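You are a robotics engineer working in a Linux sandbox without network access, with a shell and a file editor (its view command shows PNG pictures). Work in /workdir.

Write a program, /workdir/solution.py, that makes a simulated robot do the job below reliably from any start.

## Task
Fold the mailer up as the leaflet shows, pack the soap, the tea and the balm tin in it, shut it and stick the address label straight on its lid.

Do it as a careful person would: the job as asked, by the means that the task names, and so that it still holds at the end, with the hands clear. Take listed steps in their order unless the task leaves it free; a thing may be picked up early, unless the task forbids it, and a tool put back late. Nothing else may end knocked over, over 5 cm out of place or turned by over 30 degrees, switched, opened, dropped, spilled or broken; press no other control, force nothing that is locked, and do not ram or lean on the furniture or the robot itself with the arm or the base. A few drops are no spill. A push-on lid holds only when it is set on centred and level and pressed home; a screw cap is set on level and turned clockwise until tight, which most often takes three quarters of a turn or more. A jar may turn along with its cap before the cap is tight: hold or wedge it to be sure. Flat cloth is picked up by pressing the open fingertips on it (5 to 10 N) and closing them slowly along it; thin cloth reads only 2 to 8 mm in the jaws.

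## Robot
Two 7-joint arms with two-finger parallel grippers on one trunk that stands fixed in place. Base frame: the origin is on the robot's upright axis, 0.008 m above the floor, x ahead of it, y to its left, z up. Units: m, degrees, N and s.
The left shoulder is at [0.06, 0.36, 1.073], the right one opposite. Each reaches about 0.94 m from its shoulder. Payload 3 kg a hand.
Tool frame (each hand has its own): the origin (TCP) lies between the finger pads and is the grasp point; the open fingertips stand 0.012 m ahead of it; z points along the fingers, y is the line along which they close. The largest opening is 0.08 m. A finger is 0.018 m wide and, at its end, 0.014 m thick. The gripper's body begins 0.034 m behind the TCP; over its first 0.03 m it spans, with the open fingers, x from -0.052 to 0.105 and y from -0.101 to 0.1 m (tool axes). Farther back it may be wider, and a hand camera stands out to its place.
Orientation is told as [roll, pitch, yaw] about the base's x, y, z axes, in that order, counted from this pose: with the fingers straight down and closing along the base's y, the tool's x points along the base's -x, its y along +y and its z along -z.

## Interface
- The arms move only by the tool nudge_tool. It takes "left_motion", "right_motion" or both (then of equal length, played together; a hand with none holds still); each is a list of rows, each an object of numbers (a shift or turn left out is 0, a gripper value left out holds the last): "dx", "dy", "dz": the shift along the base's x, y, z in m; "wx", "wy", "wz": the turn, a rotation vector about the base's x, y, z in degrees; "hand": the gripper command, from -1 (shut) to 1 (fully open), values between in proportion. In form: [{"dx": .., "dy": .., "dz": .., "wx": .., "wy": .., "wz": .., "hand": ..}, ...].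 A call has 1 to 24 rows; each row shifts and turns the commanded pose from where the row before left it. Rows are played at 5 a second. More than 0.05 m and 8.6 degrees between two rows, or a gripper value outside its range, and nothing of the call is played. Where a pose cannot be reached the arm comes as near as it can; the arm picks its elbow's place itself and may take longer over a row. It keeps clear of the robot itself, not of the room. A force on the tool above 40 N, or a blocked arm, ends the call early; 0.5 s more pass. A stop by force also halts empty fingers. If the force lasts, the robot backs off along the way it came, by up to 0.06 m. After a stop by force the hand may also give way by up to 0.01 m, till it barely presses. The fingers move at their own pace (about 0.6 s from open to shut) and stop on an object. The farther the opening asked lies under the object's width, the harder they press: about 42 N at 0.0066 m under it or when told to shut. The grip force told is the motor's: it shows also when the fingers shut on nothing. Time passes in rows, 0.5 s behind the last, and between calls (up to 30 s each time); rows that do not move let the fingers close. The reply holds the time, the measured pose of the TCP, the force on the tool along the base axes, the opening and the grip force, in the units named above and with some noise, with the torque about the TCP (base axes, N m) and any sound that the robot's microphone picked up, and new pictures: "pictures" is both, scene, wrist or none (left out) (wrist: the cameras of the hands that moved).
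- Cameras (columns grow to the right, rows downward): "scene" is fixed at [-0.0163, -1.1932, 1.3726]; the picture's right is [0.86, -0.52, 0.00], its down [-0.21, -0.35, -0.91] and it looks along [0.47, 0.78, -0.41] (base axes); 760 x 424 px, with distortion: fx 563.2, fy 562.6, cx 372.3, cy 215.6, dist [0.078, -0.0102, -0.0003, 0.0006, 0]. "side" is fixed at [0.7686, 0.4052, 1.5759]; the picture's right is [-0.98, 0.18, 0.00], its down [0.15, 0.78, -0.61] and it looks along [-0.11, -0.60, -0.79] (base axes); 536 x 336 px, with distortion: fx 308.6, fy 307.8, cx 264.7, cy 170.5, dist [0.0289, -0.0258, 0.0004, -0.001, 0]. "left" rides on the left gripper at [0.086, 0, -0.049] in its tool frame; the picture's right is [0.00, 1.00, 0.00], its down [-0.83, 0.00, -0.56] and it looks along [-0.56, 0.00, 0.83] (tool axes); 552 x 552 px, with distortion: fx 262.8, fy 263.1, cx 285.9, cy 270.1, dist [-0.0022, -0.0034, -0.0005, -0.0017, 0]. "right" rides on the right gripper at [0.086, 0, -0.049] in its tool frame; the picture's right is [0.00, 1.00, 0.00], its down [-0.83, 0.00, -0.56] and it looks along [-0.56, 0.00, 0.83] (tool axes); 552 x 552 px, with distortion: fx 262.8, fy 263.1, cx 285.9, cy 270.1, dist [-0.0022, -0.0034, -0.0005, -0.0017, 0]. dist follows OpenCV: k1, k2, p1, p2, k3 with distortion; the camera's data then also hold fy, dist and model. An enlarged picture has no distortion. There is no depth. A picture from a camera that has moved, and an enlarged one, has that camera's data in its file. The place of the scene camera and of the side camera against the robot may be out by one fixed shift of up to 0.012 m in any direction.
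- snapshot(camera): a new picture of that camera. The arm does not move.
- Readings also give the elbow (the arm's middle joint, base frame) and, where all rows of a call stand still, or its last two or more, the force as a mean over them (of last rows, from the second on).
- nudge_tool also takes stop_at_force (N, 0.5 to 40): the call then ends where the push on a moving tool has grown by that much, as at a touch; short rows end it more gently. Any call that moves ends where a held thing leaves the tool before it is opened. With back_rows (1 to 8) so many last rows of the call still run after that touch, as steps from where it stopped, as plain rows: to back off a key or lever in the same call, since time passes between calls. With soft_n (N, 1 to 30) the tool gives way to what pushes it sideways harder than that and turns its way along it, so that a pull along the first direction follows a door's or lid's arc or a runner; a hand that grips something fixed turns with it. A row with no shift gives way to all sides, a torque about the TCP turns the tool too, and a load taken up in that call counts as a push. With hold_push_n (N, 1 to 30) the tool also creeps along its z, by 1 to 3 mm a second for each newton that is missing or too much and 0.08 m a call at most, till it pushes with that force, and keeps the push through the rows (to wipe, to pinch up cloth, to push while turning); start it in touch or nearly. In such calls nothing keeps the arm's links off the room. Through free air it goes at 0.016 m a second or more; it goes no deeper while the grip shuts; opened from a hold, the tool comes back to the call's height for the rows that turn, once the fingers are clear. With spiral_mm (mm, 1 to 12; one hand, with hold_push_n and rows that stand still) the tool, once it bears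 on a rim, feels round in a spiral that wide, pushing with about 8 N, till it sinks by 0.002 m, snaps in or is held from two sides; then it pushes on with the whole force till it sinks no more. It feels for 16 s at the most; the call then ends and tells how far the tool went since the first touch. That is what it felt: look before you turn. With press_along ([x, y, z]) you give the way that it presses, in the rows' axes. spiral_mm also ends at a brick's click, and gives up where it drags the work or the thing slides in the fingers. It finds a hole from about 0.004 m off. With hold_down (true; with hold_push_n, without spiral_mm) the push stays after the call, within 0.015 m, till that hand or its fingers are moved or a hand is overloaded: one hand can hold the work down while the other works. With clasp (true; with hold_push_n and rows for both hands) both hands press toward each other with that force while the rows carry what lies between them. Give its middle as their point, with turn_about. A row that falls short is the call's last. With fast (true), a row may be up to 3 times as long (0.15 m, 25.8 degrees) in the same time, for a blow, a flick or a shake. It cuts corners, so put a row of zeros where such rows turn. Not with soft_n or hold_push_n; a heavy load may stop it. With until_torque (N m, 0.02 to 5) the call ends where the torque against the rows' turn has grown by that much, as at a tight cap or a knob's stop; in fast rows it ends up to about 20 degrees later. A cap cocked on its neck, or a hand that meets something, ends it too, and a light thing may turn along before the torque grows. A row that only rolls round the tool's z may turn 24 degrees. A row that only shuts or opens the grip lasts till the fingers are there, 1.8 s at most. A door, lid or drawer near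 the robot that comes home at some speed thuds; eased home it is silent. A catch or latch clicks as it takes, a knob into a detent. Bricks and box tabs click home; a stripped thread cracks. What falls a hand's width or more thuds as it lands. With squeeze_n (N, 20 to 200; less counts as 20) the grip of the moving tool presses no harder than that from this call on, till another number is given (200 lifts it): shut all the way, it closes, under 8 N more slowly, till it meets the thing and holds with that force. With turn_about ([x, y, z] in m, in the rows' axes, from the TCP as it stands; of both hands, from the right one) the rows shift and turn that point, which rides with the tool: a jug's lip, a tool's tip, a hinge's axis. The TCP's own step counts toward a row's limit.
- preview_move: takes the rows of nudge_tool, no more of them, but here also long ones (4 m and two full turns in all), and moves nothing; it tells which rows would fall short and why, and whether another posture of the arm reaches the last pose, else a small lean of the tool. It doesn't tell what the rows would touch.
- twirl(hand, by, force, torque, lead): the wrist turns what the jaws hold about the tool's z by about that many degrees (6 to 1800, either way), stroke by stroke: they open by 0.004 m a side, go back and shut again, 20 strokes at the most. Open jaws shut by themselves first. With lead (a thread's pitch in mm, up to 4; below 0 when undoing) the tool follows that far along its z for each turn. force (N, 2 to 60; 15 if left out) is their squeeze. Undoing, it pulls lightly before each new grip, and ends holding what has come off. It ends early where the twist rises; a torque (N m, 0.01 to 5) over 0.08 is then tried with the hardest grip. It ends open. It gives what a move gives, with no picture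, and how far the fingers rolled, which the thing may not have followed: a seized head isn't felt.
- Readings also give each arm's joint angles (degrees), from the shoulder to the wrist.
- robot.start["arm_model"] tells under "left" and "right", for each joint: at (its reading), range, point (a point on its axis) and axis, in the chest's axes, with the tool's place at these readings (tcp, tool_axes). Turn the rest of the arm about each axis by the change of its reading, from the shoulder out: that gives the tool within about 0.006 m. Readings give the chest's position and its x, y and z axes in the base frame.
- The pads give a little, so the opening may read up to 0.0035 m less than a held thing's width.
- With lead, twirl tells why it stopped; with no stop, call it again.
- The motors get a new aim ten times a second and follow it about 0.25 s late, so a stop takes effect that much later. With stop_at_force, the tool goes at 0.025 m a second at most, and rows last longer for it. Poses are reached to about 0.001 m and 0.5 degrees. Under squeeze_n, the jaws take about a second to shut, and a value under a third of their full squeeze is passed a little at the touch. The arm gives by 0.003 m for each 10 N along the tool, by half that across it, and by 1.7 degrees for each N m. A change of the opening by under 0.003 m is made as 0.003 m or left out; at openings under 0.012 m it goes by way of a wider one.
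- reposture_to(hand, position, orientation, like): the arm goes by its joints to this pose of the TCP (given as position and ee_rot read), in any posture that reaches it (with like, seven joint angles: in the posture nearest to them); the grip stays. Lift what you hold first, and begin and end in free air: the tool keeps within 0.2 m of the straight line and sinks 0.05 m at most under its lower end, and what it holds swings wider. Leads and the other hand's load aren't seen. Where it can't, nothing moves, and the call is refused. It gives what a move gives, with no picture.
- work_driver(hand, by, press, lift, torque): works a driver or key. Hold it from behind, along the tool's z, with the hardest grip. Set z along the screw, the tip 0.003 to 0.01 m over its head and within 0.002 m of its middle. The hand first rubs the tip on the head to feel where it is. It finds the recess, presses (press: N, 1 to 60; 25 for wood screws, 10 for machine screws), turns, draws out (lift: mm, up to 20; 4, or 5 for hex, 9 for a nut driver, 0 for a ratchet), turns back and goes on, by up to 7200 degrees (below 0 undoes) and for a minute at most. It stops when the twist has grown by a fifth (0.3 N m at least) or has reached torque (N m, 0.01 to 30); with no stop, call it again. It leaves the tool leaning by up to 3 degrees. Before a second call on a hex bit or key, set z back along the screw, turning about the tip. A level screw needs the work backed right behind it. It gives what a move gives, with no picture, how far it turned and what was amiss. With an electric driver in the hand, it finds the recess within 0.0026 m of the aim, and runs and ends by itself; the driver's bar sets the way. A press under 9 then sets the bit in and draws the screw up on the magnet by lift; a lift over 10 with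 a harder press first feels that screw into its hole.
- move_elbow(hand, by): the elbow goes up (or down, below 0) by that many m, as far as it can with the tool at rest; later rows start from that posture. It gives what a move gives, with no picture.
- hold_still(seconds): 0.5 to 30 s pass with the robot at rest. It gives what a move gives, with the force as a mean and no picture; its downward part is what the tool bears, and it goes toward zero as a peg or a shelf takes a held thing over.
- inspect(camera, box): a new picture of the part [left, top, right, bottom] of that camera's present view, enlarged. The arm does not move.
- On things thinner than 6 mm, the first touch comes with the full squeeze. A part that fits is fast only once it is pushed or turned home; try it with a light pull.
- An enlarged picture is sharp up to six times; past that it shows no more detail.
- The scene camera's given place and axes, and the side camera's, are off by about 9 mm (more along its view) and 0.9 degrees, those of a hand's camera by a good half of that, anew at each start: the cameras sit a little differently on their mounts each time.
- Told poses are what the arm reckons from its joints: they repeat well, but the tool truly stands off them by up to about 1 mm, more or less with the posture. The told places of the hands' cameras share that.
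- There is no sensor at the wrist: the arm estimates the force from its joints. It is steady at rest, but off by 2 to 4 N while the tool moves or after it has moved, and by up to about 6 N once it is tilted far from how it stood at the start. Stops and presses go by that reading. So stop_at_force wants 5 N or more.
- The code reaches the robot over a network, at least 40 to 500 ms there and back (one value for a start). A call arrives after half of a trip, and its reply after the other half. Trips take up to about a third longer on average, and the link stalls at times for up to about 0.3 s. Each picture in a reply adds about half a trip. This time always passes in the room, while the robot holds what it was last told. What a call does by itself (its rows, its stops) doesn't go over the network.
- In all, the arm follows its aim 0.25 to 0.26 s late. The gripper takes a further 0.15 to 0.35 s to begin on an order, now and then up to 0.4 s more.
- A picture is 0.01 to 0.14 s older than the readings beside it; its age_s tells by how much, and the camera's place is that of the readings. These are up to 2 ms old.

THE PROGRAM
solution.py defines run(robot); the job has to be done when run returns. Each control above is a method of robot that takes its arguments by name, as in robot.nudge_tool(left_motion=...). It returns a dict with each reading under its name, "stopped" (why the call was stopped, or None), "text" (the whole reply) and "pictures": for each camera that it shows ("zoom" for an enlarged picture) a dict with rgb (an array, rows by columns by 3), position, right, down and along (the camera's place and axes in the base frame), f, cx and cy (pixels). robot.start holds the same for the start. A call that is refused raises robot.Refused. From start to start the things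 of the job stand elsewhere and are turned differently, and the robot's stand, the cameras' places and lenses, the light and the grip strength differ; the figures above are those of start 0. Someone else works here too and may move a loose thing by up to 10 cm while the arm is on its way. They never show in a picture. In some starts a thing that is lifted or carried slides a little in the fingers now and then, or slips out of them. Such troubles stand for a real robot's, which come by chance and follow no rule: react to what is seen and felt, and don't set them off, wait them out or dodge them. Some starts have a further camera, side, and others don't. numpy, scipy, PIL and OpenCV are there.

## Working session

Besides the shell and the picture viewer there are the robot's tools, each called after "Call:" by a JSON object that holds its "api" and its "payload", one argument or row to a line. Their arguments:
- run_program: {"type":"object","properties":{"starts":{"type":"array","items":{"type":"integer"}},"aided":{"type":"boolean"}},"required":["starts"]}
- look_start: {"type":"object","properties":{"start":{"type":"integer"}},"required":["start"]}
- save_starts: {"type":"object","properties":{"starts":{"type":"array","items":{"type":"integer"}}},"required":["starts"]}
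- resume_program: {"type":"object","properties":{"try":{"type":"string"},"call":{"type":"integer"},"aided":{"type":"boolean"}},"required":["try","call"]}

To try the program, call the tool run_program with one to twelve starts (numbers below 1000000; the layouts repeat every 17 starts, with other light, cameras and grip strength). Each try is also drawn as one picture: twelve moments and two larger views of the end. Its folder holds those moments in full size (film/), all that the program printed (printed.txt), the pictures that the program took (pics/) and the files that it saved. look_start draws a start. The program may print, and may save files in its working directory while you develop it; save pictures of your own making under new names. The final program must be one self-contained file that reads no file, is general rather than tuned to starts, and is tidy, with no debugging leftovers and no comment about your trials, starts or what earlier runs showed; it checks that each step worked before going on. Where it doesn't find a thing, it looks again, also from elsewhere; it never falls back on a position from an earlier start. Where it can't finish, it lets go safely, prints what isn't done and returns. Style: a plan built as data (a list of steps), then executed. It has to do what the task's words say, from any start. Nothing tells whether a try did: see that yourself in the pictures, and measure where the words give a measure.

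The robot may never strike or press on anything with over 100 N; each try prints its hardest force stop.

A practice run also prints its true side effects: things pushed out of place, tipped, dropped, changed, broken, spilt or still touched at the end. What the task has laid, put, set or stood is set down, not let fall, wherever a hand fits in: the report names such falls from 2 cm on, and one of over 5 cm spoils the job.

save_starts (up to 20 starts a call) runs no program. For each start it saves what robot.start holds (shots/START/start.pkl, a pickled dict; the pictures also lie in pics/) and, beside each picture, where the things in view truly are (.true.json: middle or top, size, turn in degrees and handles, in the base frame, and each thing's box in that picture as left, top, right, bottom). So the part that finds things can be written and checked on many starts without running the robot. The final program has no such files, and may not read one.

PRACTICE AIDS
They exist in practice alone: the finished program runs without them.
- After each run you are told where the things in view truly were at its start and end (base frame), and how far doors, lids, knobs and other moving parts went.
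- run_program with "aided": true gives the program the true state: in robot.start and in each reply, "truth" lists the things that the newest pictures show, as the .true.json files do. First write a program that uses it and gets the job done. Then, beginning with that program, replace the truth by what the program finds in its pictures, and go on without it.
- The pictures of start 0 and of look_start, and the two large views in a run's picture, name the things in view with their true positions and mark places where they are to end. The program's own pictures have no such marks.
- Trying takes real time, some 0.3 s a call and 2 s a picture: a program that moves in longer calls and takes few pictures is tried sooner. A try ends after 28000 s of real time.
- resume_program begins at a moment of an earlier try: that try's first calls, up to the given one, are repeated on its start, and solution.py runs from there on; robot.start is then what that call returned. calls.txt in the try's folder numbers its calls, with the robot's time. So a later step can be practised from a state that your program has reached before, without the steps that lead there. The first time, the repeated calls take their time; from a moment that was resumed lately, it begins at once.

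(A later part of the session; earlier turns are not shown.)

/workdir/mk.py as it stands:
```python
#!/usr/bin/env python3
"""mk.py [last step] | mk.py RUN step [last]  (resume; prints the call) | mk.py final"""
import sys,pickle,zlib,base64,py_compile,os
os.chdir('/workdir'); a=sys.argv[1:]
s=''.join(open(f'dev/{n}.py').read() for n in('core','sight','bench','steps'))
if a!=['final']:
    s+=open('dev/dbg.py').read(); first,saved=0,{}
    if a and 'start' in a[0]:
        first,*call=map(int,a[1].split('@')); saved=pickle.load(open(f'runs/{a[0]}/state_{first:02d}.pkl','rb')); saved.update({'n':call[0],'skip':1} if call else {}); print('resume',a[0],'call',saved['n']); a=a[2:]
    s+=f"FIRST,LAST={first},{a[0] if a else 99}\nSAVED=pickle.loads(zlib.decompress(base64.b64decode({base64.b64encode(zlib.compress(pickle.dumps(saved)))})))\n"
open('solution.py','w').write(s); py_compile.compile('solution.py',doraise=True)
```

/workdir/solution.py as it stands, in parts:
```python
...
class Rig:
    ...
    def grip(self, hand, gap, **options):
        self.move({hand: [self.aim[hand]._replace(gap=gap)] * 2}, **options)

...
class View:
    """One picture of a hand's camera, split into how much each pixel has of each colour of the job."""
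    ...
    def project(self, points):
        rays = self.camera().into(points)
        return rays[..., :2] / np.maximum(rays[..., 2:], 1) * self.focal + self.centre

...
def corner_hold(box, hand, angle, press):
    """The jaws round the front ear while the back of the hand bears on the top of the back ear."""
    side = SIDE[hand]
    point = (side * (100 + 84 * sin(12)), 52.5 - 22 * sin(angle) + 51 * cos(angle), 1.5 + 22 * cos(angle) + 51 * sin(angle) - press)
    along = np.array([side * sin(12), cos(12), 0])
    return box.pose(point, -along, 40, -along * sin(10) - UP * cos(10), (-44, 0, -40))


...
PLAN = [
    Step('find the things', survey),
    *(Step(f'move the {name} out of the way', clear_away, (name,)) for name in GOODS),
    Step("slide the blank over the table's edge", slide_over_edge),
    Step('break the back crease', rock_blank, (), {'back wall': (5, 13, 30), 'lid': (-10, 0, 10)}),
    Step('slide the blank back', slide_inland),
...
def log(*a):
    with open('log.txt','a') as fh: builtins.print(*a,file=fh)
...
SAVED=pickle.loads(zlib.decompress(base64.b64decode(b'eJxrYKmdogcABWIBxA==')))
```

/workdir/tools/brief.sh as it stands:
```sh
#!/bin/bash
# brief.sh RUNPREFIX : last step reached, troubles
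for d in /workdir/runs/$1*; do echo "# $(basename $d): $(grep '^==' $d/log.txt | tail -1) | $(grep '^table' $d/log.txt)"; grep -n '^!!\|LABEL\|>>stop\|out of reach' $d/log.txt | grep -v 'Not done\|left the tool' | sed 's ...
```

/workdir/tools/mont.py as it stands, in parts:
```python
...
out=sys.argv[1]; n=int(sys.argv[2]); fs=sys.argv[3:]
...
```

Call:
{"api": "run_program", "payload": {
  "starts": [17,20,23,25],
  "aided": true
}}

```text
start 17: the program ran to its end; ended at 1034 s after 552 calls; force stops 1, the hardest at 40 N; side effects: order label is still touched; picture: runs/093_start17/film.png
truly, at the start (base frame, m): mailer middle [0.637, -0.127, 0.738], turned -126.0 degrees; soap middle [0.547, 0.117, 0.747], turned 62.0 degrees; mailer inside top [0.641, -0.129, 0.739], turned -126.0 degrees; tea middle [0.832, 0.137, 0.747], turned -127.0 degrees; balm tin middle [0.717, -0.559, 0.747], turned 5.0 degrees; address label middle [0.9, -0.338, 0.811], turned -98.0 degrees; mailer left front ear middle [0.645, 0.019, 0.738], turned to -0.0 degrees (shut 90.0, open 0.0); mailer right inner wall middle [0.526, -0.283, 0.738], turned to 0.0 degrees (shut 90.0, open 0.0); mailer left inner wall middle [0.749, 0.029, 0.738], turned to 0.0 degrees (shut 90.0, open 0.0); mailer left wall top middle [0.731, 0.005, 0.738], turned to 0.0 degrees (shut 90.0, open 0.0); mailer right wall top middle [0.543, -0.259, 0.738], turned to 0.0 degrees (shut 90.0, open 0.0); mailer left outer wall middle [0.714, -0.02, 0.738], turned to -0.0 degrees (shut 90.0, open 0.0); mailer right outer wall middle [0.561, -0.234, 0.738], turned to -0.0 degrees (shut 90.0, open 0.0); mailer right front ear middle [0.502, -0.181, 0.738], turned to -0.0 degrees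 (shut 90.0, open 0.0); mailer front wall middle [0.572, -0.081, 0.738], turned to -0.0 degrees (shut 90.0, open 0.0); mailer right back ear middle [0.63, -0.273, 0.738], turned to 0.0 degrees (shut 90.0, open 0.0)
truly, at the end (base frame, m): mailer middle [0.581, -0.008, 0.738], turned -92.0 degrees; mailer inside top [0.585, -0.008, 0.739], turned -92.0 degrees; tea middle [0.577, -0.06, 0.75], turned -92.0 degrees; balm tin middle [0.578, -0.012, 0.75], turned -12.0 degrees; address label middle [0.484, -0.26, 1.033], turned -176.0 degrees; mailer right wall top middle [0.577, -0.108, 0.793], turned to 77.8 degrees (shut 90.0, open 0.0); mailer left wall top middle [0.585, 0.092, 0.793], turned to 87.0 degrees (shut 90.0, open 0.0); mailer right front ear middle [0.547, -0.107, 0.764], turned to 89.5 degrees (shut 90.0, open 0.0); mailer right outer wall middle [0.577, -0.111, 0.765], turned to 89.6 degrees (shut 90.0, open 0.0); mailer right inner wall middle [0.577, -0.104, 0.767], turned to 101.3 degrees (shut 90.0, open 0.0); mailer right lid wing middle [0.578, -0.098, 0.77], turned to 94.7 degrees (shut 90.0, open 0.0); mailer left front ear middle [0.555, 0.093, 0.764], turned to 89.4 degrees (shut 90.0, open 0.0); mailer left outer wall middle [0.585, 0.096, 0.765], turned to 89.5 degrees (shut 90.0, open 0.0); mailer right back ear middle [0.606, -0.109, 0.763], turned to 89.5 degrees (shut 90.0, open 0.0); mailer left lid wing middle [0.585, 0.082, 0.77], turned to 95.1 degrees (shut 90.0, open 0.0); mailer left inner wall middle [0.584, 0.088, 0.766], turned to 92.3 degrees (shut 90.0, open 0.0)
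truly, parts that move: mailer left front ear turns from 90 (shut) to 0 (open) degrees: -0 at the start, -0.9 to 170.1 on the way, 89.4 at the end; mailer right inner wall turns from 90 (shut) to 0 (open) degrees: 0 at the start, -0.5 to 119.4 on the way, 101.3 at the end; mailer left inner wall turns from 90 (shut) to 0 (open) degrees: 0 at the start, -0.2 to 109.4 on the way, 92.3 at the end; mailer left wall top turns from 90 (shut) to 0 (open) degrees: 0 at the start, -0.4 to 99.4 on the way, 87 at the end; mailer right wall top turns from 90 (shut) to 0 (open) degrees: 0 at the start, -0.8 to 89.2 on the way, 77.8 at the end; mailer left outer wall turns from 90 (shut) to 0 (open) degrees: -0 at the start, -2.1 to 90.4 on the way, 89.5 at the end; mailer right outer wall turns from 90 (shut) to 0 (open) degrees: -0 at the start, -2.3 to 90.4 on the way, 89.6 at the end; mailer right front ear turns from 90 (shut) to 0 (open) degrees: -0 at the start, -0.9 to 172 on the way, 89.5 at the end
Not done: stick the label on.

start 20: the program ran to its end; ended at 592 s after 312 calls; force stops 2, the hardest at 57 N; side effects: none; picture: runs/093_start20/film.png
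truly, at the start (base frame, m): mailer middle [0.441, -0.097, 0.736], turned -113.0 degrees; soap middle [0.481, 0.225, 0.746], turned 98.0 degrees; mailer inside top [0.445, -0.099, 0.738], turned -113.0 degrees; tea middle [0.47, 0.327, 0.746], turned -155.0 degrees; balm tin middle [0.47, -0.493, 0.745], turned 102.0 degrees; address label middle [0.653, -0.361, 0.81], turned -67.0 degrees; mailer left inner wall middle [0.517, 0.079, 0.736], turned to 0.0 degrees (shut 90.0, open 0.0); mailer left wall top middle [0.505, 0.052, 0.736], turned to 0.0 degrees (shut 90.0, open 0.0); mailer left outer wall middle [0.493, 0.023, 0.736], turned to -0.0 degrees (shut 90.0, open 0.0); mailer left back ear middle [0.562, -0.015, 0.736], turned to 0.0 degrees (shut 90.0, open 0.0); label feeder middle [0.69, -0.345, 0.772], turned -67.0 degrees; leaflet middle [0.816, 0.218, 0.867], turned -75.0 degrees; mailer left front ear middle [0.417, 0.047, 0.736], turned to -0.0 degrees (shut 90.0, open 0.0); mailer left lid wing middle [0.632, -0.057, 0.736], turned to 0.0 degrees (shut 90.0, open 0.0); mailer right lid wing middle [0.543, -0.263, 0.736], turned to 0.0 degrees (shut 90.0, open 0.0); mailer right back ear middle [0.465, -0.241, 0.736], turned to 0.0 degrees (shut 90.0, open 0.0)
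truly, at the end (base frame, m): mailer middle [0.544, 0.053, 0.736], turned -82.0 degrees; soap middle [0.582, 0.336, 0.746], turned -173.0 degrees; mailer inside top [0.548, 0.054, 0.738], turned -82.0 degrees; tea middle [0.402, 0.396, 0.746], turned -83.0 degrees; balm tin middle [0.47, -0.493, 0.745], turned 102.0 degrees; address label middle [0.653, -0.361, 0.81], turned -67.0 degrees; mailer left lid wing middle [0.637, 0.181, 0.824], turned to -1.4 degrees (shut 90.0, open 0.0); mailer left front ear middle [0.488, 0.151, 0.769], turned to 77.0 degrees (shut 90.0, open 0.0); mailer left inner wall middle [0.516, 0.244, 0.736], turned to -0.0 degrees (shut 90.0, open 0.0); mailer left back ear middle [0.572, 0.162, 0.77], turned to 81.8 degrees (shut 90.0, open 0.0); mailer left wall top middle [0.52, 0.214, 0.736], turned to 0.1 degrees (shut 90.0, open 0.0); mailer left outer wall middle [0.525, 0.183, 0.736], turned to 0.0 degrees (shut 90.0, open 0.0); mailer tuck flap middle [0.702, 0.077, 0.88], turned to 1.2 degrees (shut 90.0, open 0.0); mailer right wall top middle [0.564, -0.083, 0.783], turned to 30.4 degrees (shut 90.0, open 0.0); label feeder middle [0.69, -0.345, 0.772], turned -67.0 degrees; mailer right inner wall middle [0.561, -0.059, 0.798], turned to 72.8 degrees (shut 90.0, open 0.0)
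truly, parts that move: mailer left inner wall turns from 90 (shut) to 0 (open) degrees: 0 at the start, 0 to 0 on the way, -0 at the end; mailer left wall top turns from 90 (shut) to 0 (open) degrees: 0 at the start, 0 to 0.3 on the way, 0.1 at the end; mailer left outer wall turns from 90 (shut) to 0 (open) degrees: -0 at the start, -0.1 to 2.2 on the way, 0 at the end; mailer left back ear turns from 90 (shut) to 0 (open) degrees: 0 at the start, -9.4 to 150.8 on the way, 81.8 at the end; mailer left front ear turns from 90 (shut) to 0 (open) degrees: -0 at the start, -1 to 168.3 on the way, 77 at the end; mailer left lid wing turns from 90 (shut) to 0 (open) degrees: 0 at the start, -1.4 to 0.1 on the way, -1.4 at the end; mailer right lid wing turns from 90 (shut) to 0 (open) degrees: 0 at the start, -1.5 to 0.3 on the way, -1.4 at the end; mailer right back ear turns from 90 (shut) to 0 (open) degrees: 0 at the start, -9.4 to 151 on the way, 80.1 at the end
Not done: lock the right side; bend the

start 23: the program ran to its end; ended at 1040 s after 519 calls; force stops 0; side effects: none; picture: runs/093_start23/film.png
truly, at the start (base frame, m): mailer middle [0.525, -0.009, 0.747], turned -77.0 degrees; soap middle [0.759, 0.18, 0.756], turned 14.0 degrees; mailer inside top [0.529, -0.008, 0.748], turned -77.0 degrees; tea middle [0.713, 0.336, 0.756], turned 36.0 degrees; balm tin middle [0.721, -0.476, 0.756], turned -101.0 degrees; address label middle [0.842, -0.363, 0.821], turned -98.0 degrees; mailer left lid wing middle [0.654, 0.137, 0.747], turned to 0.0 degrees (shut 90.0, open 0.0); mailer left back ear middle [0.573, 0.129, 0.747], turned to 0.0 degrees (shut 90.0, open 0.0); mailer left wall top middle [0.487, 0.149, 0.747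], turned to 0.0 degrees (shut 90.0, open 0.0); mailer left outer wall middle [0.494, 0.119, 0.747], turned to -0.0 degrees (shut 90.0, open 0.0); mailer lid middle [0.679, 0.028, 0.747], turned to -0.0 degrees (shut 90.0, open 0.0); mailer left inner wall middle [0.48, 0.178, 0.747], turned to 0.0 degrees (shut 90.0, open 0.0); mailer tuck flap middle [0.752, 0.045, 0.747], turned to -0.0 degrees (shut 90.0, open 0.0); mailer back wall middle [0.603, 0.01, 0.747], turned to -0.0 degrees (shut 90.0, open 0.0); leaflet middle [0.95, 0.168, 0.878], turned -80.0 degrees; mailer left front ear middle [0.42, 0.093, 0.747], turned to -0.0 degrees (shut 90.0, open 0.0)
truly, at the end (base frame, m): mailer middle [0.567, -0.002, 0.747], turned -84.0 degrees; soap middle [0.562, 0.047, 0.759], turned 7.0 degrees; mailer inside top [0.571, -0.001, 0.748], turned -84.0 degrees; tea middle [0.574, -0.054, 0.759], turned 96.0 degrees; balm tin middle [0.565, -0.006, 0.759], turned -111.0 degrees; address label middle [0.569, 0.0, 0.802], turned -84.0 degrees; mailer left wall top middle [0.557, 0.098, 0.803], turned to 80.9 degrees (shut 90.0, open 0.0); mailer right wall top middle [0.578, -0.102, 0.802], turned to 84.0 degrees (shut 90.0, open 0.0); mailer right front ear middle [0.548, -0.105, 0.773], turned to 89.4 degrees (shut 90.0, open 0.0); mailer left front ear middle [0.527, 0.094, 0.773], turned to 89.5 degrees (shut 90.0, open 0.0); mailer left outer wall middle [0.556, 0.101, 0.775], turned to 89.6 degrees (shut 90.0, open 0.0); mailer left inner wall middle [0.557, 0.094, 0.776], turned to 98.3 degrees (shut 90.0, open 0.0); mailer right outer wall middle [0.578, -0.105, 0.775], turned to 89.5 degrees (shut 90.0, open 0.0); mailer left lid wing middle [0.558, 0.088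, 0.78], turned to 94.3 degrees (shut 90.0, open 0.0); mailer right lid wing middle [0.578, -0.092, 0.78], turned to 93.7 degrees (shut 90.0, open 0.0); mailer right inner wall middle [0.578, -0.098, 0.776], turned to 95.2 degrees (shut 90.0, open 0.0)
truly, parts that move: mailer left lid wing turns from 90 (shut) to 0 (open) degrees: 0 at the start, -1.4 to 172 on the way, 94.3 at the end; mailer left back ear turns from 90 (shut) to 0 (open) degrees: 0 at the start, -8.9 to 145.8 on the way, 89.5 at the end; mailer left wall top turns from 90 (shut) to 0 (open) degrees: 0 at the start, -0.5 to 99.4 on the way, 80.9 at the end; mailer left outer wall turns from 90 (shut) to 0 (open) degrees: -0 at the start, -2.3 to 90.4 on the way, 89.6 at the end; mailer lid turns from 90 (shut) to 0 (open) degrees: -0 at the start, -38.6 to 91.5 on the way, 91.5 at the end; mailer left inner wall turns from 90 (shut) to 0 (open) degrees: 0 at the start, -0.2 to 103.7 on the way, 98.3 at the end; mailer tuck flap turns from 90 (shut) to 0 (open) degrees: -0 at the start, -0 to 108.1 on the way, 88 at the end; mailer back wall turns from 90 (shut) to 0 (open) degrees: -0 at the start, -0 to 140 on the way, 91.1 at the end
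The mailer is folded, packed, shut and l

start 25: the program ran to its end; ended at 568 s after 295 calls; force stops 5, the hardest at 52 N; side effects: order soap was dropped, not set down; soap was let fall 5 cm into its place; picture: runs/093_start25/film.png
truly, at the start (base frame, m): mailer middle [0.625, -0.158, 0.744], turned -55.0 degrees; soap middle [0.538, 0.168, 0.753], turned -120.0 degrees; mailer inside top [0.629, -0.156, 0.745], turned -55.0 degrees; tea middle [0.708, 0.154, 0.753], turned -131.0 degrees; balm tin middle [0.601, -0.423, 0.753], turned -12.0 degrees; address label middle [0.783, -0.531, 0.817], turned -67.0 degrees; mailer left inner wall middle [0.514, -0.001, 0.744], turned to -0.0 degrees (shut 90.0, open 0.0); mailer left wall top middle [0.532, -0.026, 0.744], turned to -0.0 degrees (shut 90.0, open 0.0); mailer left back ear middle [0.619, -0.013, 0.744], turned to 0.0 degrees (shut 90.0, open 0.0); mailer left outer wall middle [0.55, -0.051, 0.744], turned to -0.0 degrees (shut 90.0, open 0.0); mailer left lid wing middle [0.691, 0.025, 0.744], turned to 0.0 degrees (shut 90.0, open 0.0); mailer left front ear middle [0.49, -0.103, 0.744], turned to -0.0 degrees (shut 90.0, open 0.0); mailer front wall middle [0.56, -0.204, 0.744], turned to 0.0 degrees (shut 90.0, open 0.0); mailer right front ear middle [0.632, -0.304, 0.744], turned to -0.0 degrees (shut 90.0, open 0.0); mailer back wall middle [0.691, -0.112, 0.744], turned to -0.0 degrees (shut 90.0, open 0.0); mailer lid middle [0.755, -0.067, 0.744], turned to -0.0 degrees (shut 90.0, open 0.0)
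truly, at the end (base frame, m): mailer middle [0.551, -0.001, 0.744], turned -97.0 degrees; soap middle [0.464, 0.229, 0.753], turned -139.0 degrees; mailer inside top [0.555, -0.002, 0.745], turned -97.0 degrees; tea middle [0.771, 0.245, 0.753], turned -96.0 degrees; balm tin middle [0.601, -0.423, 0.753], turned -12.0 degrees; address label middle [0.783, -0.531, 0.817], turned -67.0 degrees; mailer right inner wall middle [0.538, -0.115, 0.806], turned to 69.2 degrees (shut 90.0, open 0.0); mailer right wall top middle [0.536, -0.138, 0.79], turned to 31.2 degrees (shut 90.0, open 0.0); mailer right lid wing middle [0.654, -0.126, 0.828], turned to -1.4 degrees (shut 90.0, open 0.0); mailer left front ear middle [0.522, 0.108, 0.776], turned to 77.3 degrees (shut 90.0, open 0.0); mailer right front ear middle [0.499, -0.096, 0.777], turned to 89.2 degrees (shut 90.0, open 0.0); mailer left inner wall middle [0.573, 0.19, 0.745], turned to 0.0 degrees (shut 90.0, open 0.0); mailer right outer wall middle [0.538, -0.121, 0.765], turned to 51.5 degrees (shut 90.0, open 0.0); mailer right back ear middle [0.585, -0.11, 0.778], turned to 79.7 degrees (shut 90.0, open 0.0); mailer left wall top middle [0.57, 0.16, 0.744], turned to 0.2 degrees (shut 90.0, open 0.0); mailer left lid wing middle [0.679, 0.097, 0.828], turned to -1.3 degrees (shut 90.0, open 0.0)
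truly, parts that move: mailer left inner wall turns from 90 (shut) to 0 (open) degrees: -0 at the start, -0 to -0 on the way, 0 at the end; mailer left wall top turns from 90 (shut) to 0 (open) degrees: -0 at the start, -0 to 0.2 on the way, 0.2 at the end; mailer left back ear turns from 90 (shut) to 0 (open) degrees: 0 at the start, -9.7 to 147.3 on the way, 80.6 at the end; mailer left outer wall turns from 90 (shut) to 0 (open) degrees: -0 at the start, -0.2 to 1.1 on the way, 1.1 at the end; mailer left lid wing turns from 90 (shut) to 0 (open) degrees: 0 at the start, -1.3 to 0.2 on the way, -1.3 at the end; mailer left front ear turns from 90 (shut) to 0 (open) degrees: -0 at the start, -0.9 to 172 on the way, 77.3 at the end; mailer front wall turns from 90 (shut) to 0 (open) degrees: 0 at the start, 0 to 90.1 on the way, 68.1 at the end; mailer right front ear turns from 90 (shut) to 0 (open) degrees: -0 at the start, -0.9 to 171.3 on the way, 89.2 at the end
Not done: lock the right side; bend the
```

```bash
cd /workdir && tools/brief.sh 093 14
```

```text
# 093_start17: == 23 stick the label on (call 490) | table [478.2   0.  736.9] 0.2 box [564.   0.] turn [668.   0.] flat [556. -68.] edge [556. -76.]
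157:!! After trying to lock the right side, the right outer wall stands at 122 degrees, the right wall top stands at 0 degrees, the right inner wall stands at 0 degrees.
314:!! Could not stick the label on: the right hand missed the label.
319:!! After trying to stick the label on, the label does not show on the lid.
322:!! Could not stick the label on: the right hand missed the label.
327:!! After trying to stick the label on, the label does not show on the lid.
329: 539 pinch_board/grip  |-0,-1 0 t0|| g0.2 >>stopped in row 1 (right hand): F at 40 N 
330:!! Could not stick the label on: stopped in row 1 (right hand): F at 40 N 
334:!! After trying to stick the label on, the label does not show on the lid.
# 093_start20: == 13 lock the right side (call 231) | table [305.9   0.  734.7] 6.9 box [540.  60.] turn [508.  60.] flat [488. -68.] edge [392. -76.]
176:!! After trying to lock the right side, the right wall top stands at 103 degrees, the back wall stands at 62 degrees.
178: 284 hold_both_walls/take_wall RBe=92 RFe=95 RI=85 RO=59 RT=29 |-0,-0 0 t0||-1,3,5 >>stopped in row 4 (right hand): F at 51 N 
179:!! Could not lock the right side: stopped in row 4 (right hand): F at 51 N 
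185:!! After trying to lock the right side, the back wall stands at 62 degrees.
187: 299 hold_both_walls/take_wall RBe=91 RFe=95 RI=85 RO=59 RT=30 |1,-1 -0 t0||-0,1,5 >>stopped in row 4 (right hand): F at 57 N 
188:!! Could not lock the right side: stopped in row 4 (right hand): F at 57 N 
194:!! After trying to lock the right side, the back wall stands at 62 degrees.
# 093_start23: == 23 stick the label on (call 489) | table [418.3   0.  745.6] 4.3 box [560.   0.] turn [608.   8.] flat [504. -72.] edge [504. -76.]
10: 30 clear_away/pick_up  |1,0 -0 t0|| >>stopped in row 6 (left hand): the force on the tool changed by as much as was asked; the commanded pose now li
11:!! Could not move the soap out of the way: something is in the way at the soap.
200:!! After trying to lock the left side, the left outer wall stands at 122 degrees, the left wall top stands at 0 degrees, the left inner wall stands at 0 degrees.
316: 477 shut_lid  |2,0 -0 t0|| >>right hand out of reach, approached as far as the arm can: row 5 (row 5: the arm would meet the other arm; sho
338: LABEL 0.98 [0.5 1.6 0.3] -0.7
339:!! The mailer is folded, packed, shut and labelled.
# 093_start25: == 13 lock the right side (call 228) | table [432.8   0.  742. ] -6.1 box [560.   0.] turn [624.   0.] flat [504. -72.] edge [504. -76.]
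14:!! Could not move the soap out of the way: the soap is not in the hand.
61: 114 fold_back  |1,-0 -0 t3|| >>stopped in row 3 (left hand): F at 45 N 
62:!! Could not fold the back wall up: stopped in row 3 (left hand): F at 45 N 
66:!! After trying to fold the back wall up, the back wall stands at 13 degrees.
163: 249 lock_first_side/roll_side  |0,0 -0 t0|| g17.8 >>stopped in row 3 (right hand): F at 43 N 
164: 250 lock_first_side/roll_side  |1,0 -0 t0|-0,0,5| g3.0 g17.8 >>stopped in row 10 (right hand): F at 42 N 
165:!! Could not lock the right side: stopped in row 10 (right hand): F at 42 N 
172:!! After trying to lock the right side, the front wall stands at 71 degrees, the back wall stands at 58 degrees.
174: 266 hold_both_walls/take_wall RBe=85 RFe=90 RI=84 RO=57 RT=30 |1,0 0 t0||-1,2,5 >>stopped in row 4 (right hand): F at 51 N 
175:!! Could not lock the right side: stopped in row 4 (right hand): F at 51 N 
181:!! After trying to lock the right side, the front wall stands at 70 degrees, the back wall stands at 58 degrees.
183: 282 hold_both_walls/take_wall RBe=84 RI=84 RO=56 RT=30 |1,1 0 t0||-2,1,6 >>stopped in row 4 (right hand): F at 52 N 
184:!! Could not lock the right side: stopped in row 4 (right hand): F at 52 N 
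190:!! After trying to lock the right side, the front wall stands at 70 degrees, the back wall stands at 58 degrees.
```

```bash
cd /workdir && sed -n 1,22p runs/093_start25/log.txt | cut -c1-160; sed -n 20,45p runs/093_start25/calls.txt | cut -c1-150; sed -n 55,72p runs/093_start25/log.txt | cut -c1-160
```

```text
== 0 find the things (call 0)
 1 rest/travel_both  |75,-158 -55 t0|1,3,5| 
 18 survey/bear  |-1,0 -0 t0||1,-1,6 
 19 SETTLE soap True 0.63 [538. 168.] [-0.1  0.4]
 19 SETTLE tea True 0.92 [708. 153.] [0.5 1.3]
 19 SETTLE balm tin True 0.79 [ 602. -422.] [-1.3 -1.4]
 19 SETTLE label True 0.69 [ 786. -531.] [-2.6  0.1]
 22 LOOK 0.98 off -0,-0 -0 t0 t=0
table [432.8   0.  742. ] -6.1 box [560.   0.] turn [624.   0.] flat [504. -72.] edge [504. -76.]
== 1 move the soap out of the way (call 22)
 24 SETTLE soap True 0.68 [539. 169.] [-0.6 -0.8]
 28 pick_up/grip  |-0,-0 -0 t0|| g50.0 
 29 set_down/travel  |-0,-0 -0 t0|| >>stopped in row 5 (left hand): the held thing left the tool; the commanded pose is now the measured one
!! Could not move the soap out of the way: the soap is not in the hand.
 31 let_go/grip  |-0,-0 -0 t0|| g25.2 
 33 let_go/grip  |-0,-0 -0 t0|| g79.5 
== 2 move the tea out of the way (call 39)
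 41 SETTLE tea True 0.99 [709. 153.] [-0.7  1.4]
 44 pick_up/grip  |-0,-0 -0 t0|| g40.7 
 47 set_down/grip  |-0,-0 -0 t0|| g45.9 
 49 SETTLE tea True 1.00 [772. 244.] [-0.7  0.8]
== 3 move the balm tin out of the way (call 49)
20 39.2 s nudge_tool
21 39.3 s snapshot
22 39.5 s snapshot
23 44.4 s nudge_tool
24 44.6 s snapshot
25 46.2 s reposture_to
26 48.0 s nudge_tool
27 49.8 s nudge_tool
28 52.3 s nudge_tool
29 54.0 s nudge_tool
30 56.6 s nudge_tool
31 58.0 s nudge_tool
32 60.4 s nudge_tool
33 61.5 s nudge_tool
34 63.7 s nudge_tool
35 64.8 s reposture_to
36 65.9 s reposture_to
37 69.4 s nudge_tool
38 70.3 s reposture_to
39 71.1 s reposture_to
40 74.5 s nudge_tool
41 74.7 s snapshot
42 76.7 s nudge_tool
43 78.5 s nudge_tool
44 81.2 s nudge_tool
45 84.1 s nudge_tool
 104 fold_front/press_on  |0,2 0 t6|1,3,4| 
 105 fold_front/press_on B=9 |1,1 0 t0|2,5,17| 
 106 fold_front/press_on  |1,1 0 t0|0,6,27| 
 107 fold_front F=68 |1,1 0 t0|0,6,27| 
 111 LOOK 0.69 off 1,-0 -0 t3 B=21(9) t=13 F=85(68) Lid=-1
== 8 fold the back wall up (call 111)
 114 fold_back  |1,-0 -0 t3|| >>stopped in row 3 (left hand): the force on the tool passed its limit at 45 N (the readings are from after the 
!! Could not fold the back wall up: stopped in row 3 (left hand): the force on the tool passed its limit at 45 N (the readings are from after the stop); the com
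 115 let_go/grip  |0,1 -0 t10|| g74.7 
 117 let_go/grip  |0,1 -0 t10|| g79.9 
 124 LOOK 0.88 off 1,1 -0 t10 B=13(10) t=10 F=82(68) Lid=-4(0)
!! After trying to fold the back wall up, the back wall stands at 13 degrees.
 129 fold_back  |1,1 -0 t10|2,2,7| 
 130 ready_elbow/reposture  |1,1 -0 t10|0,0,6| 
 133 fold_back/press_on  |1,-0 -0 t0||0,-3,13 
 134 fold_back/press_on  |1,-0 -0 t0||-1,-5,24 
 135 fold_back B=91 Lid=10 |1,-0 -0 t0||-0,-3,23 
 136 fold_back B=98 Lid=2 |1,-0 -0 t0|1,5,2|-1,-5,25 
```

```bash
cd /workdir && sed -n 148,173p runs/093_start25/log.txt | cut -c1-150; echo; sed -n 135,177p runs/093_start20/log.txt | cut -c1-150
```

```text
 234 lock_first_side/hold_both_walls B=88 LBe=85 |-1,0 -0 t0|-2,4,5|2,-1,11 
 235 pinch_board/grip B=71 LBe=91 LFe=78 |-1,0 -0 t0|-3,1,6|2,-1,12 g3.0 
 236 hold_both_walls/grip  |-1,0 -0 t0|-3,0,5| g30.0 
 237 lock_first_side/hold_both_walls  |-1,0 -0 t0|-3,1,5| 
 238 roll_side/travel B=68 |0,0 -0 t0|-0,-2,5| g11.8 
 239 lock_first_side/roll_side RBe=89 RI=3 RO=88 RT=4 |0,0 -0 t0|1,-0,6| g11.8 
 240 lock_first_side/roll_side RBe=94 RI=81 RT=50 |-1,0 -0 t0|| g59.6 
 241 lock_first_side/roll_side RBe=89 RI=104 RT=42 |2,-1 -0 t0||2,-2,19 g29.2 
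 242 lock_first_side/roll_side RI=111 RT=39 |2,-1 -0 t0||4,-1,19 g26.3 
 243 lock_first_side/roll_side  |2,-1 -0 t0||-0,1,19 g25.9 
 244 lock_first_side/roll_side RT=36 |2,-1 -0 t0||-8,2,18 g25.9 
 245 lock_first_side/roll_side RI=115 RT=40 |2,-1 -0 t0|4,2,3|-3,-1,16 g21.1 
 246 lock_first_side/roll_side RT=45 |2,-1 -0 t0||-3,-1,20 g18.9 
 247 lock_first_side/roll_side  |2,-1 -0 t0|3,2,3|3,-1,24 g17.0 
 248 lock_first_side/roll_side  |2,-1 -0 t0||4,-3,34 g17.0 
 249 lock_first_side/roll_side  |0,0 -0 t0|| g17.8 >>stopped in row 3 (right hand): the force on the tool passed its limit at 43 N (the readings are f
 250 lock_first_side/roll_side  |1,0 -0 t0|-0,0,5| g3.0 g17.8 >>stopped in row 10 (right hand): the force on the tool passed its limit at 42 N (the re
!! Could not lock the right side: stopped in row 10 (right hand): the force on the tool passed its limit at 42 N (the readings are from after the stop
 251 let_go/grip F=79 |1,1 -0 t0|| g27.8 
 252 let_go LBe=81 |1,1 -0 t0|| 
 253 let_go/grip F=71 RI=104 RT=37 |8,1 -0 t0|| g42.5 
 254 let_go B=58 RBe=80 RFe=86 RI=70 RO=52 RT=32 |2,-13 -3 t3|| 
 255 rest/travel_both B=62 |2,-14 -3 t0|| 
 260 LOOK 0.71 off 1,0 0 t0 B=58(62) t=-1 F=71 LBe=83 LFe=90(77) Lid=-12(-15) RBe=86(80) RFe=90(86) RI=96(69) RO=90(51) RT=96(32)
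!! After trying to lock the right side, the front wall stands at 71 degrees, the back wall stands at 58 degrees.
 265 take_wall/travel F=68 RI=77 RO=48 RT=35 |1,0 0 t0|| 

 227 leave_wall/grip F=69 |-1,0 0 t0|| g39.8 
 229 watch/travel_both RO=31 |-1,0 0 t0|| 
 231 LOOK 0.84 off -0,-1 -0 t0 B=62 t=1 F=69 LBe=83 LFe=102(88) Lid=-11(-16) RBe=85(80) RFe=90 RO=31
== 13 lock the right side (call 231)
 234 pinch_board/grip B=63 F=77 |-0,-2 -0 t0|| g2.8 
 235 hold_both_walls/brace_wall F=90 |-0,-1 -0 t0||3,-1,13 
 236 hold_both_walls/travel  |-0,-1 -0 t0||3,-1,14 
 237 lock_first_side/hold_both_walls B=87 |-0,-1 -0 t0||3,-1,13 
 238 pinch_board/grip LFe=78 |-0,-1 -0 t0|-5,-1,4|3,-0,13 g2.8 
 239 hold_both_walls/grip  |-0,-1 -0 t0|-5,-1,4|3,0,13 g29.8 
 241 roll_side/travel  |1,-0 -0 t0|-2,-1,5| g12.0 
 242 lock_first_side/roll_side LBe=88 RI=4 RO=88 RT=5 |-0,-0 1 t0|| g11.6 
 243 lock_first_side/roll_side B=70 LBe=93 RBe=95 RI=79 RT=51 |0,1 1 t0|| g60.2 
 244 lock_first_side/roll_side RBe=89 RI=103 RT=44 |1,-0 1 t0||-0,-3,16 g30.4 
 245 lock_first_side/roll_side RI=109 RT=40 |1,-0 1 t0||1,-4,13 g28.2 
 246 lock_first_side/roll_side  |1,-0 1 t0||-5,2,10 g28.4 
 247 lock_first_side/roll_side RI=112 |2,-1 1 t0||-9,-1,9 g28.4 
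 248 lock_first_side/roll_side  |2,-1 1 t0||-4,-2,14 g24.4 
 249 lock_first_side/roll_side RT=43 |2,-1 1 t0||-5,-1,15 g22.6 
 250 lock_first_side/roll_side  |2,-1 1 t0||-4,-2,15 g22.0 
 251 lock_first_side/roll_side LBe=90 |2,0 1 t0||0,-5,28 g22.0 
 252 lock_first_side/roll_side RT=46 |2,0 1 t0||1,-4,30 g22.0 
 253 lock_first_side/roll_side  |2,0 1 t0||-4,0,8 g21.4 
 254 lock_first_side/roll_side B=73 |2,-1 1 t0||0,0,8 g23.6 
 255 lock_first_side/roll_side RT=43 |1,-0 1 t0||0,1,10 g23.2 
 256 lock_first_side/roll_side  |1,-0 1 t0||-3,-0,10 g22.6 
 257 lock_first_side/roll_side RT=47 |1,-0 1 t0||-0,1,10 g19.8 
 258 lock_first_side/roll_side RI=116 RT=50 |1,-0 1 t0||-2,2,9 g17.2 
 259 lock_first_side/roll_side  |1,-0 1 t0||0,-0,8 g16.4 
 260 lock_first_side/roll_side RT=53 |1,-0 1 t0||2,-2,21 g16.2 
 261 lock_first_side/roll_side B=76 |1,-0 1 t0||3,-2,20 g15.8 
 263 lock_first_side/roll_side RI=123 |-0,-0 1 t0|| g12.4 
 265 lock_first_side/roll_side B=79 |1,-0 -0 t0|| g15.6 
 266 lock_first_side/roll_side RT=58 |-0,-0 -0 t0|| g11.6 
 267 lock_first_side/roll_side RI=120 |-0,-0 -0 t0|| g9.6 
 269 lock_first_side/roll_side  |-0,-0 -0 t0||7,-3,15 g9.0 
 270 lock_first_side/roll_side  |-0,-0 1 t0||5,-3,19 g9.0 
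 272 roll_side/grip RI=109 RT=49 |1,-1 -0 t0|| g40.2 
 273 lock_first_side/roll_side B=70 RBe=80 RI=73 RO=52 RT=32 |1,-4 -1 t0|| g40.0 
 275 lock_first_side/grip B=66 F=71 LBe=82 |8,-0 -0 t0|| g39.8 
 279 LOOK 0.56 off -0,-0 0 t0 B=62(66) t=-0 F=89(69) LBe=82 LFe=102(77) Lid=-11(-16) RBe=86(80) RFe=90 RI=97(73) RO=90(52) RT=103(32)
!! After trying to lock the right side, the right wall top stands at 103 degrees, the back wall stands at 62 degrees.
 283 take_wall/travel RI=79 RO=49 |-0,-0 0 t0|| 
```

```bash
cd /workdir && for r in 093_start25 093_start23 093_start17 092_start22 092_start19 092_start20 091_start21 091_start18; do echo "# $r"; grep -B1 -A8 '^== 13' runs/$r/log.txt | grep -v '^==' | cut -c1-130 | sed 's/lock_first_side\///'; done
```

```text
# 093_start25
 228 LOOK 0.89 off 0,0 -0 t0 B=62 t=0 F=69 LBe=84(81) LFe=90 Lid=-11(-15) RBe=85(80) RFe=90 RO=31
 231 pinch_board/grip B=62 F=77 |1,-1 -0 t0|| g3.0 
 232 hold_both_walls/brace_wall F=90 |-1,0 -0 t0||4,-1,12 
 233 hold_both_walls/travel  |-1,0 -0 t0||2,-1,12 
 234 hold_both_walls B=88 LBe=85 |-1,0 -0 t0|-2,4,5|2,-1,11 
 235 pinch_board/grip B=71 LBe=91 LFe=78 |-1,0 -0 t0|-3,1,6|2,-1,12 g3.0 
 236 hold_both_walls/grip  |-1,0 -0 t0|-3,0,5| g30.0 
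 237 hold_both_walls  |-1,0 -0 t0|-3,1,5| 
 238 roll_side/travel B=68 |0,0 -0 t0|-0,-2,5| g11.8 
# 093_start23
 216 LOOK 0.87 off 1,-0 0 t0 B=62 t=0 F=69 LBe=84(79) LFe=90 Lid=-11(-14) RBe=85(81) RFe=90 RO=31
 219 pinch_board/grip B=63 F=77 RO=31 |1,-0 0 t0|| g2.9 
 220 hold_both_walls/brace_wall F=90 |1,-0 0 t0||2,-5,16 
 221 hold_both_walls/travel  |1,1 0 t0||2,-5,17 
 222 hold_both_walls B=85 |1,1 0 t0||1,-4,15 
 223 pinch_board/grip LFe=78 |1,1 0 t0||1,-5,15 g2.9 
 224 hold_both_walls/grip  |1,-0 -1 t0|| g29.9 
 225 hold_both_walls  |-0,-0 -1 t0|-1,-0,5| 
 226 roll_side/travel  |1,-0 -1 t0|-1,-0,5| g11.9 
# 093_start17
 228 LOOK 0.89 off -1,-0 -0 t0 B=61(64) t=0 F=68 LBe=84(81) LFe=96(88) Lid=-9(-14) RBe=85(79) RFe=90 RO=31
 231 pinch_board/grip B=61 F=77 |-1,-0 -0 t0|| g2.7 
 232 hold_both_walls/brace_wall F=90 |-1,-0 -0 t0||3,-5,15 
 233 hold_both_walls/travel  |-1,-0 -0 t0||3,-4,15 
 234 hold_both_walls B=85 |-1,-0 -0 t0||3,-4,14 
 235 pinch_board/grip LFe=78 |-1,-0 -0 t0|-4,-1,4|3,-4,14 g2.7 
 236 hold_both_walls/grip  |-1,-0 1 t0|-3,-1,5|3,-1,12 g29.8 
 238 roll_side/travel  |0,1 1 t0|-3,-1,6| g11.7 
 239 roll_side RI=3 RO=88 RT=4 |-1,2 1 t0|-2,-1,5| g11.7 
# 092_start22
 226 LOOK 0.84 off 0,-0 0 t0 B=62 t=0 F=68 LBe=84(80) LFe=90 Lid=-11(-15) RBe=85(81) RFe=90 RO=31
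 229 pinch_board/grip B=63 F=76 |0,-0 0 t0|| g2.7 
 230 hold_both_walls/brace_wall F=90 |0,-0 0 t0||-2,-2,10 
 231 hold_both_walls/travel  |0,-0 0 t0||-2,-2,10 
 232 hold_both_walls B=88 |0,-0 0 t0|1,3,6|-2,-2,9 
 233 pinch_board/grip LFe=78 |0,-0 0 t0|-1,2,6|-2,-2,9 g2.7 
 234 hold_both_walls/grip  |0,-0 0 t0|-0,2,7| g29.8 
 235 hold_both_walls  |0,1 0 t0|-0,2,6| 
 236 roll_side/travel  |1,-0 0 t0|1,2,5| g19.7 
# 092_start19
 297 LOOK 0.86 off 0,1 -0 t0 B=62 t=0 F=70 LBe=84(79) LFe=90 Lid=-10(-14) RBe=85(79) RFe=90 RO=31
 300 pinch_board/grip B=63 F=77 RO=31 |0,-0 -0 t0|| g2.9 
 301 hold_both_walls/brace_wall F=90 |-1,1 -0 t0||2,-1,13 
 302 hold_both_walls/travel  |-1,1 -0 t0||2,-0,14 
 303 hold_both_walls B=88 |-1,1 -0 t0||2,0,13 
 304 pinch_board/grip LFe=78 |-1,1 -0 t0||2,0,13 g2.9 
 305 hold_both_walls/grip  |0,1 -0 t0|| g29.9 
 306 hold_both_walls  |0,1 -0 t0|-1,-1,6| 
 308 roll_side/travel  |0,-0 -0 t0|| g20.0 >>stopped in row 16 (right hand): the force on the tool passed its limit at 40 N (the r
# 092_start20
 233 LOOK 0.78 off -0,-1 -0 t0 B=62 t=1 F=70 LBe=84(81) LFe=90(87) Lid=-12(-16) RBe=85(80) RFe=102(88) RO=31
 236 pinch_board/grip B=62 F=78 |-0,-1 1 t0|| g2.8 
 237 hold_both_walls/brace_wall F=90 |-0,-1 1 t0||3,-2,14 
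 238 hold_both_walls/travel  |-1,-1 1 t0||3,-2,14 
 239 hold_both_walls B=87 |-1,-1 1 t0|-2,1,5|2,-1,13 
 240 pinch_board/grip LFe=79 |-1,-1 1 t0|-3,-1,6|3,-1,13 g2.8 
 241 hold_both_walls/grip  |-0,-0 1 t0|-2,-1,6| g29.8 
 242 hold_both_walls  |-0,-0 1 t0|-1,-1,5| 
 243 roll_side/travel  |-0,-0 1 t0|-1,-1,5| g19.8 
# 091_start21
# 091_start18
```

```bash
cd /workdir; ls tools dev pics | head -60; ls runs/093_start25/film
```

```text
dev:
bench.py
collect.py
core.py
dbg.py
dbg_old.py
fake.py
geo.py
lib0.py
off.py
sight.py
steps.py
steps_old.py

pics:

tools:
brief.sh
mont.py
ortho.py
sec.sh
00_0s.png
01_25s.png
02_57s.png
03_81s.png
04_104s.png
05_132s.png
06_175s.png
07_222s.png
08_282s.png
09_354s.png
10_472s.png
11_568s.png
```

```bash
cd /workdir && cat > tools/exp.sh <<'EOF'
#!/bin/bash
# exp.sh RUN step@call < code defining exp(rig,bench): runs only that function from the moment
cd /workdir; s=${2%@*}; ./mk.py $1 $2 $((s+1)); cat >> solution.py
cat >> solution.py <<EOT

def zoom(cam,box,name):
    cv2.imwrite(name+'.png',SPY.r.inspect(camera=cam,box=box)['pictures']['zoom']['rgb'][...,::-1])
def zoom_at(cam,point,half,name):
    p=SPY.r.snapshot(camera=cam)['pictures'][cam]; c=View(p,np.zeros(6)).project(np.array(point,float)); h,w=p['rgb'].shape[:2]
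    zoom(cam,[int(max(0,c[0]-half)),int(max(0,c[1]-half)),int(min(w,c[0]+half)),int(min(h,c[1]+half))],name)
SAVED.pop('skip',0); PLAN[$s]=PLAN[$s]._replace(action=lambda rig,bench,*a: exp(rig,bench),folds=None,check=None,locks=False)
EOT
EOF
chmod +x tools/exp.sh; cat tools/mont.py | head -20; tools/exp.sh 093_start25 13@234 <<'EOF'
def exp(rig,bench):
    box=bench.mailer.frame; P=box.out((-100,30,55))
    for tag in 'ab':
        for cam,half in (('scene',45),('side',40),('right',110)):
            try: zoom_at(cam,P,half,f'z_{tag}_{cam}')
            except Exception as e: log(e)
        if tag=='a': rig.aim['left']=corner_hold(box,'left',90,5); rig.grip('left',0)
EOF
```

```text
import sys
from PIL import Image, ImageDraw
out=sys.argv[1]; n=int(sys.argv[2]); fs=sys.argv[3:]
ims=[Image.open(f).convert('RGB') for f in fs]
w=max(i.width for i in ims);h=max(i.height for i in ims)
W=Image.new('RGB',(w*n,h*((len(ims)+n-1)//n)))
for i,im in enumerate(ims):
    ImageDraw.Draw(im).text((3,3),fs[i].split('/')[-1],fill=(255,255,0))
    W.paste(im,(w*(i%n),h*(i//n)))
W.save(out)
resume 093_start25 call 234
```

Call:
{"api": "resume_program", "payload": {
  "try": "093_start25",
  "call": 234,
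  "aided": true
}}

```text
start 25: the program ran to its end; ended at 461 s after 13 calls; force stops 1, the hardest at 45 N; side effects: order box is still touched; order box front is still touched; order box left front ear is still touched; order box left back ear is still touched; order box left side is still touched; order soap was dropped, not set down; picture: runs/094_start25/film.png
truly, at the start (base frame, m): mailer middle [0.625, -0.158, 0.744], turned -55.0 degrees; soap middle [0.538, 0.168, 0.753], turned -120.0 degrees; mailer inside top [0.629, -0.156, 0.745], turned -55.0 degrees; tea middle [0.708, 0.154, 0.753], turned -131.0 degrees; balm tin middle [0.601, -0.423, 0.753], turned -12.0 degrees; address label middle [0.783, -0.531, 0.817], turned -67.0 degrees; mailer left inner wall middle [0.514, -0.001, 0.744], turned to -0.0 degrees (shut 90.0, open 0.0); mailer left wall top middle [0.532, -0.026, 0.744], turned to -0.0 degrees (shut 90.0, open 0.0); mailer left back ear middle [0.619, -0.013, 0.744], turned to 0.0 degrees (shut 90.0, open 0.0); mailer left outer wall middle [0.55, -0.051, 0.744], turned to -0.0 degrees (shut 90.0, open 0.0); mailer left lid wing middle [0.691, 0.025, 0.744], turned to 0.0 degrees (shut 90.0, open 0.0); mailer left front ear middle [0.49, -0.103, 0.744], turned to -0.0 degrees (shut 90.0, open 0.0); mailer front wall middle [0.56, -0.204, 0.744], turned to 0.0 degrees (shut 90.0, open 0.0); mailer right front ear middle [0.632, -0.304, 0.744], turned to -0.0 degrees (shut 90.0, open 0.0); mailer back wall middle [0.691, -0.112, 0.744], turned to -0.0 degrees (shut 90.0, open 0.0); mailer lid middle [0.755, -0.067, 0.744], turned to -0.0 degrees (shut 90.0, open 0.0)
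truly, at the end (base frame, m): mailer middle [0.562, 0.001, 0.744], turned -95.0 degrees; soap middle [0.464, 0.229, 0.753], turned -139.0 degrees; mailer inside top [0.566, 0.001, 0.745], turned -95.0 degrees; tea middle [0.771, 0.245, 0.753], turned -96.0 degrees; balm tin middle [0.601, -0.423, 0.753], turned -12.0 degrees; address label middle [0.783, -0.531, 0.817], turned -67.0 degrees; mailer left front ear middle [0.541, 0.108, 0.77], turned to 78.0 degrees (shut 90.0, open 0.0); mailer right front ear middle [0.524, -0.096, 0.77], turned to 89.2 degrees (shut 90.0, open 0.0); mailer left outer wall middle [0.573, 0.131, 0.744], turned to -0.0 degrees (shut 90.0, open 0.0); mailer left wall top middle [0.576, 0.162, 0.744], turned to 0.1 degrees (shut 90.0, open 0.0); mailer left back ear middle [0.61, 0.097, 0.776], turned to 90.9 degrees (shut 90.0, open 0.0); mailer right outer wall middle [0.551, -0.126, 0.758], turned to 31.1 degrees (shut 90.0, open 0.0); mailer front wall middle [0.51, 0.005, 0.771], turned to 90.1 degrees (shut 90.0, open 0.0); mailer left inner wall middle [0.578, 0.192, 0.744], turned to -0.0 degrees (shut 90.0, open 0.0); mailer right wall top middle [0.549, -0.152, 0.774], turned to -0.1 degrees (shut 90.0, open 0.0); mailer right back ear middle [0.593, -0.106, 0.776], turned to 79.7 degrees (shut 90.0, open 0.0)
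truly, parts that move: mailer left inner wall turns from 90 (shut) to 0 (open) degrees: -0 at the start, -0 to -0 on the way, -0 at the end; mailer left wall top turns from 90 (shut) to 0 (open) degrees: -0 at the start, -0 to 0.1 on the way, 0.1 at the end; mailer left back ear turns from 90 (shut) to 0 (open) degrees: 0 at the start, -9.7 to 147.3 on the way, 90.9 at the end; mailer left outer wall turns from 90 (shut) to 0 (open) degrees: -0 at the start, -0.2 to 0.4 on the way, -0 at the end; mailer left lid wing turns from 90 (shut) to 0 (open) degrees: 0 at the start, -1.3 to 0.2 on the way, -1.3 at the end; mailer left front ear turns from 90 (shut) to 0 (open) degrees: -0 at the start, -0.9 to 172 on the way, 78 at the end; mailer front wall turns from 90 (shut) to 0 (open) degrees: 0 at the start, 0 to 90.1 on the way, 90.1 at the end; mailer right front ear turns from 90 (shut) to 0 (open) degrees: -0 at the start, -0.9 to 171.3 on the way, 89.2 at the end
Not done: bend the left side up; lock th
```

```bash
cd /workdir && ls runs/094_start25/z_*; python - <<'EOF'
import cv2,glob,numpy as np
fs=sorted(glob.glob('/workdir/runs/094_start25/z_*'))
ims=[cv2.resize(cv2.imread(f),(520,520)) for f in fs]; n=len(ims)//2
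cv2.imwrite('/tmp/m.png',np.vstack([np.hstack(ims[:n]),np.hstack(ims[n:])]))
EOF
```

```text
runs/094_start25/z_a_right.png
runs/094_start25/z_a_scene.png
runs/094_start25/z_a_side.png
runs/094_start25/z_b_right.png
runs/094_start25/z_b_scene.png
runs/094_start25/z_b_side.png
```

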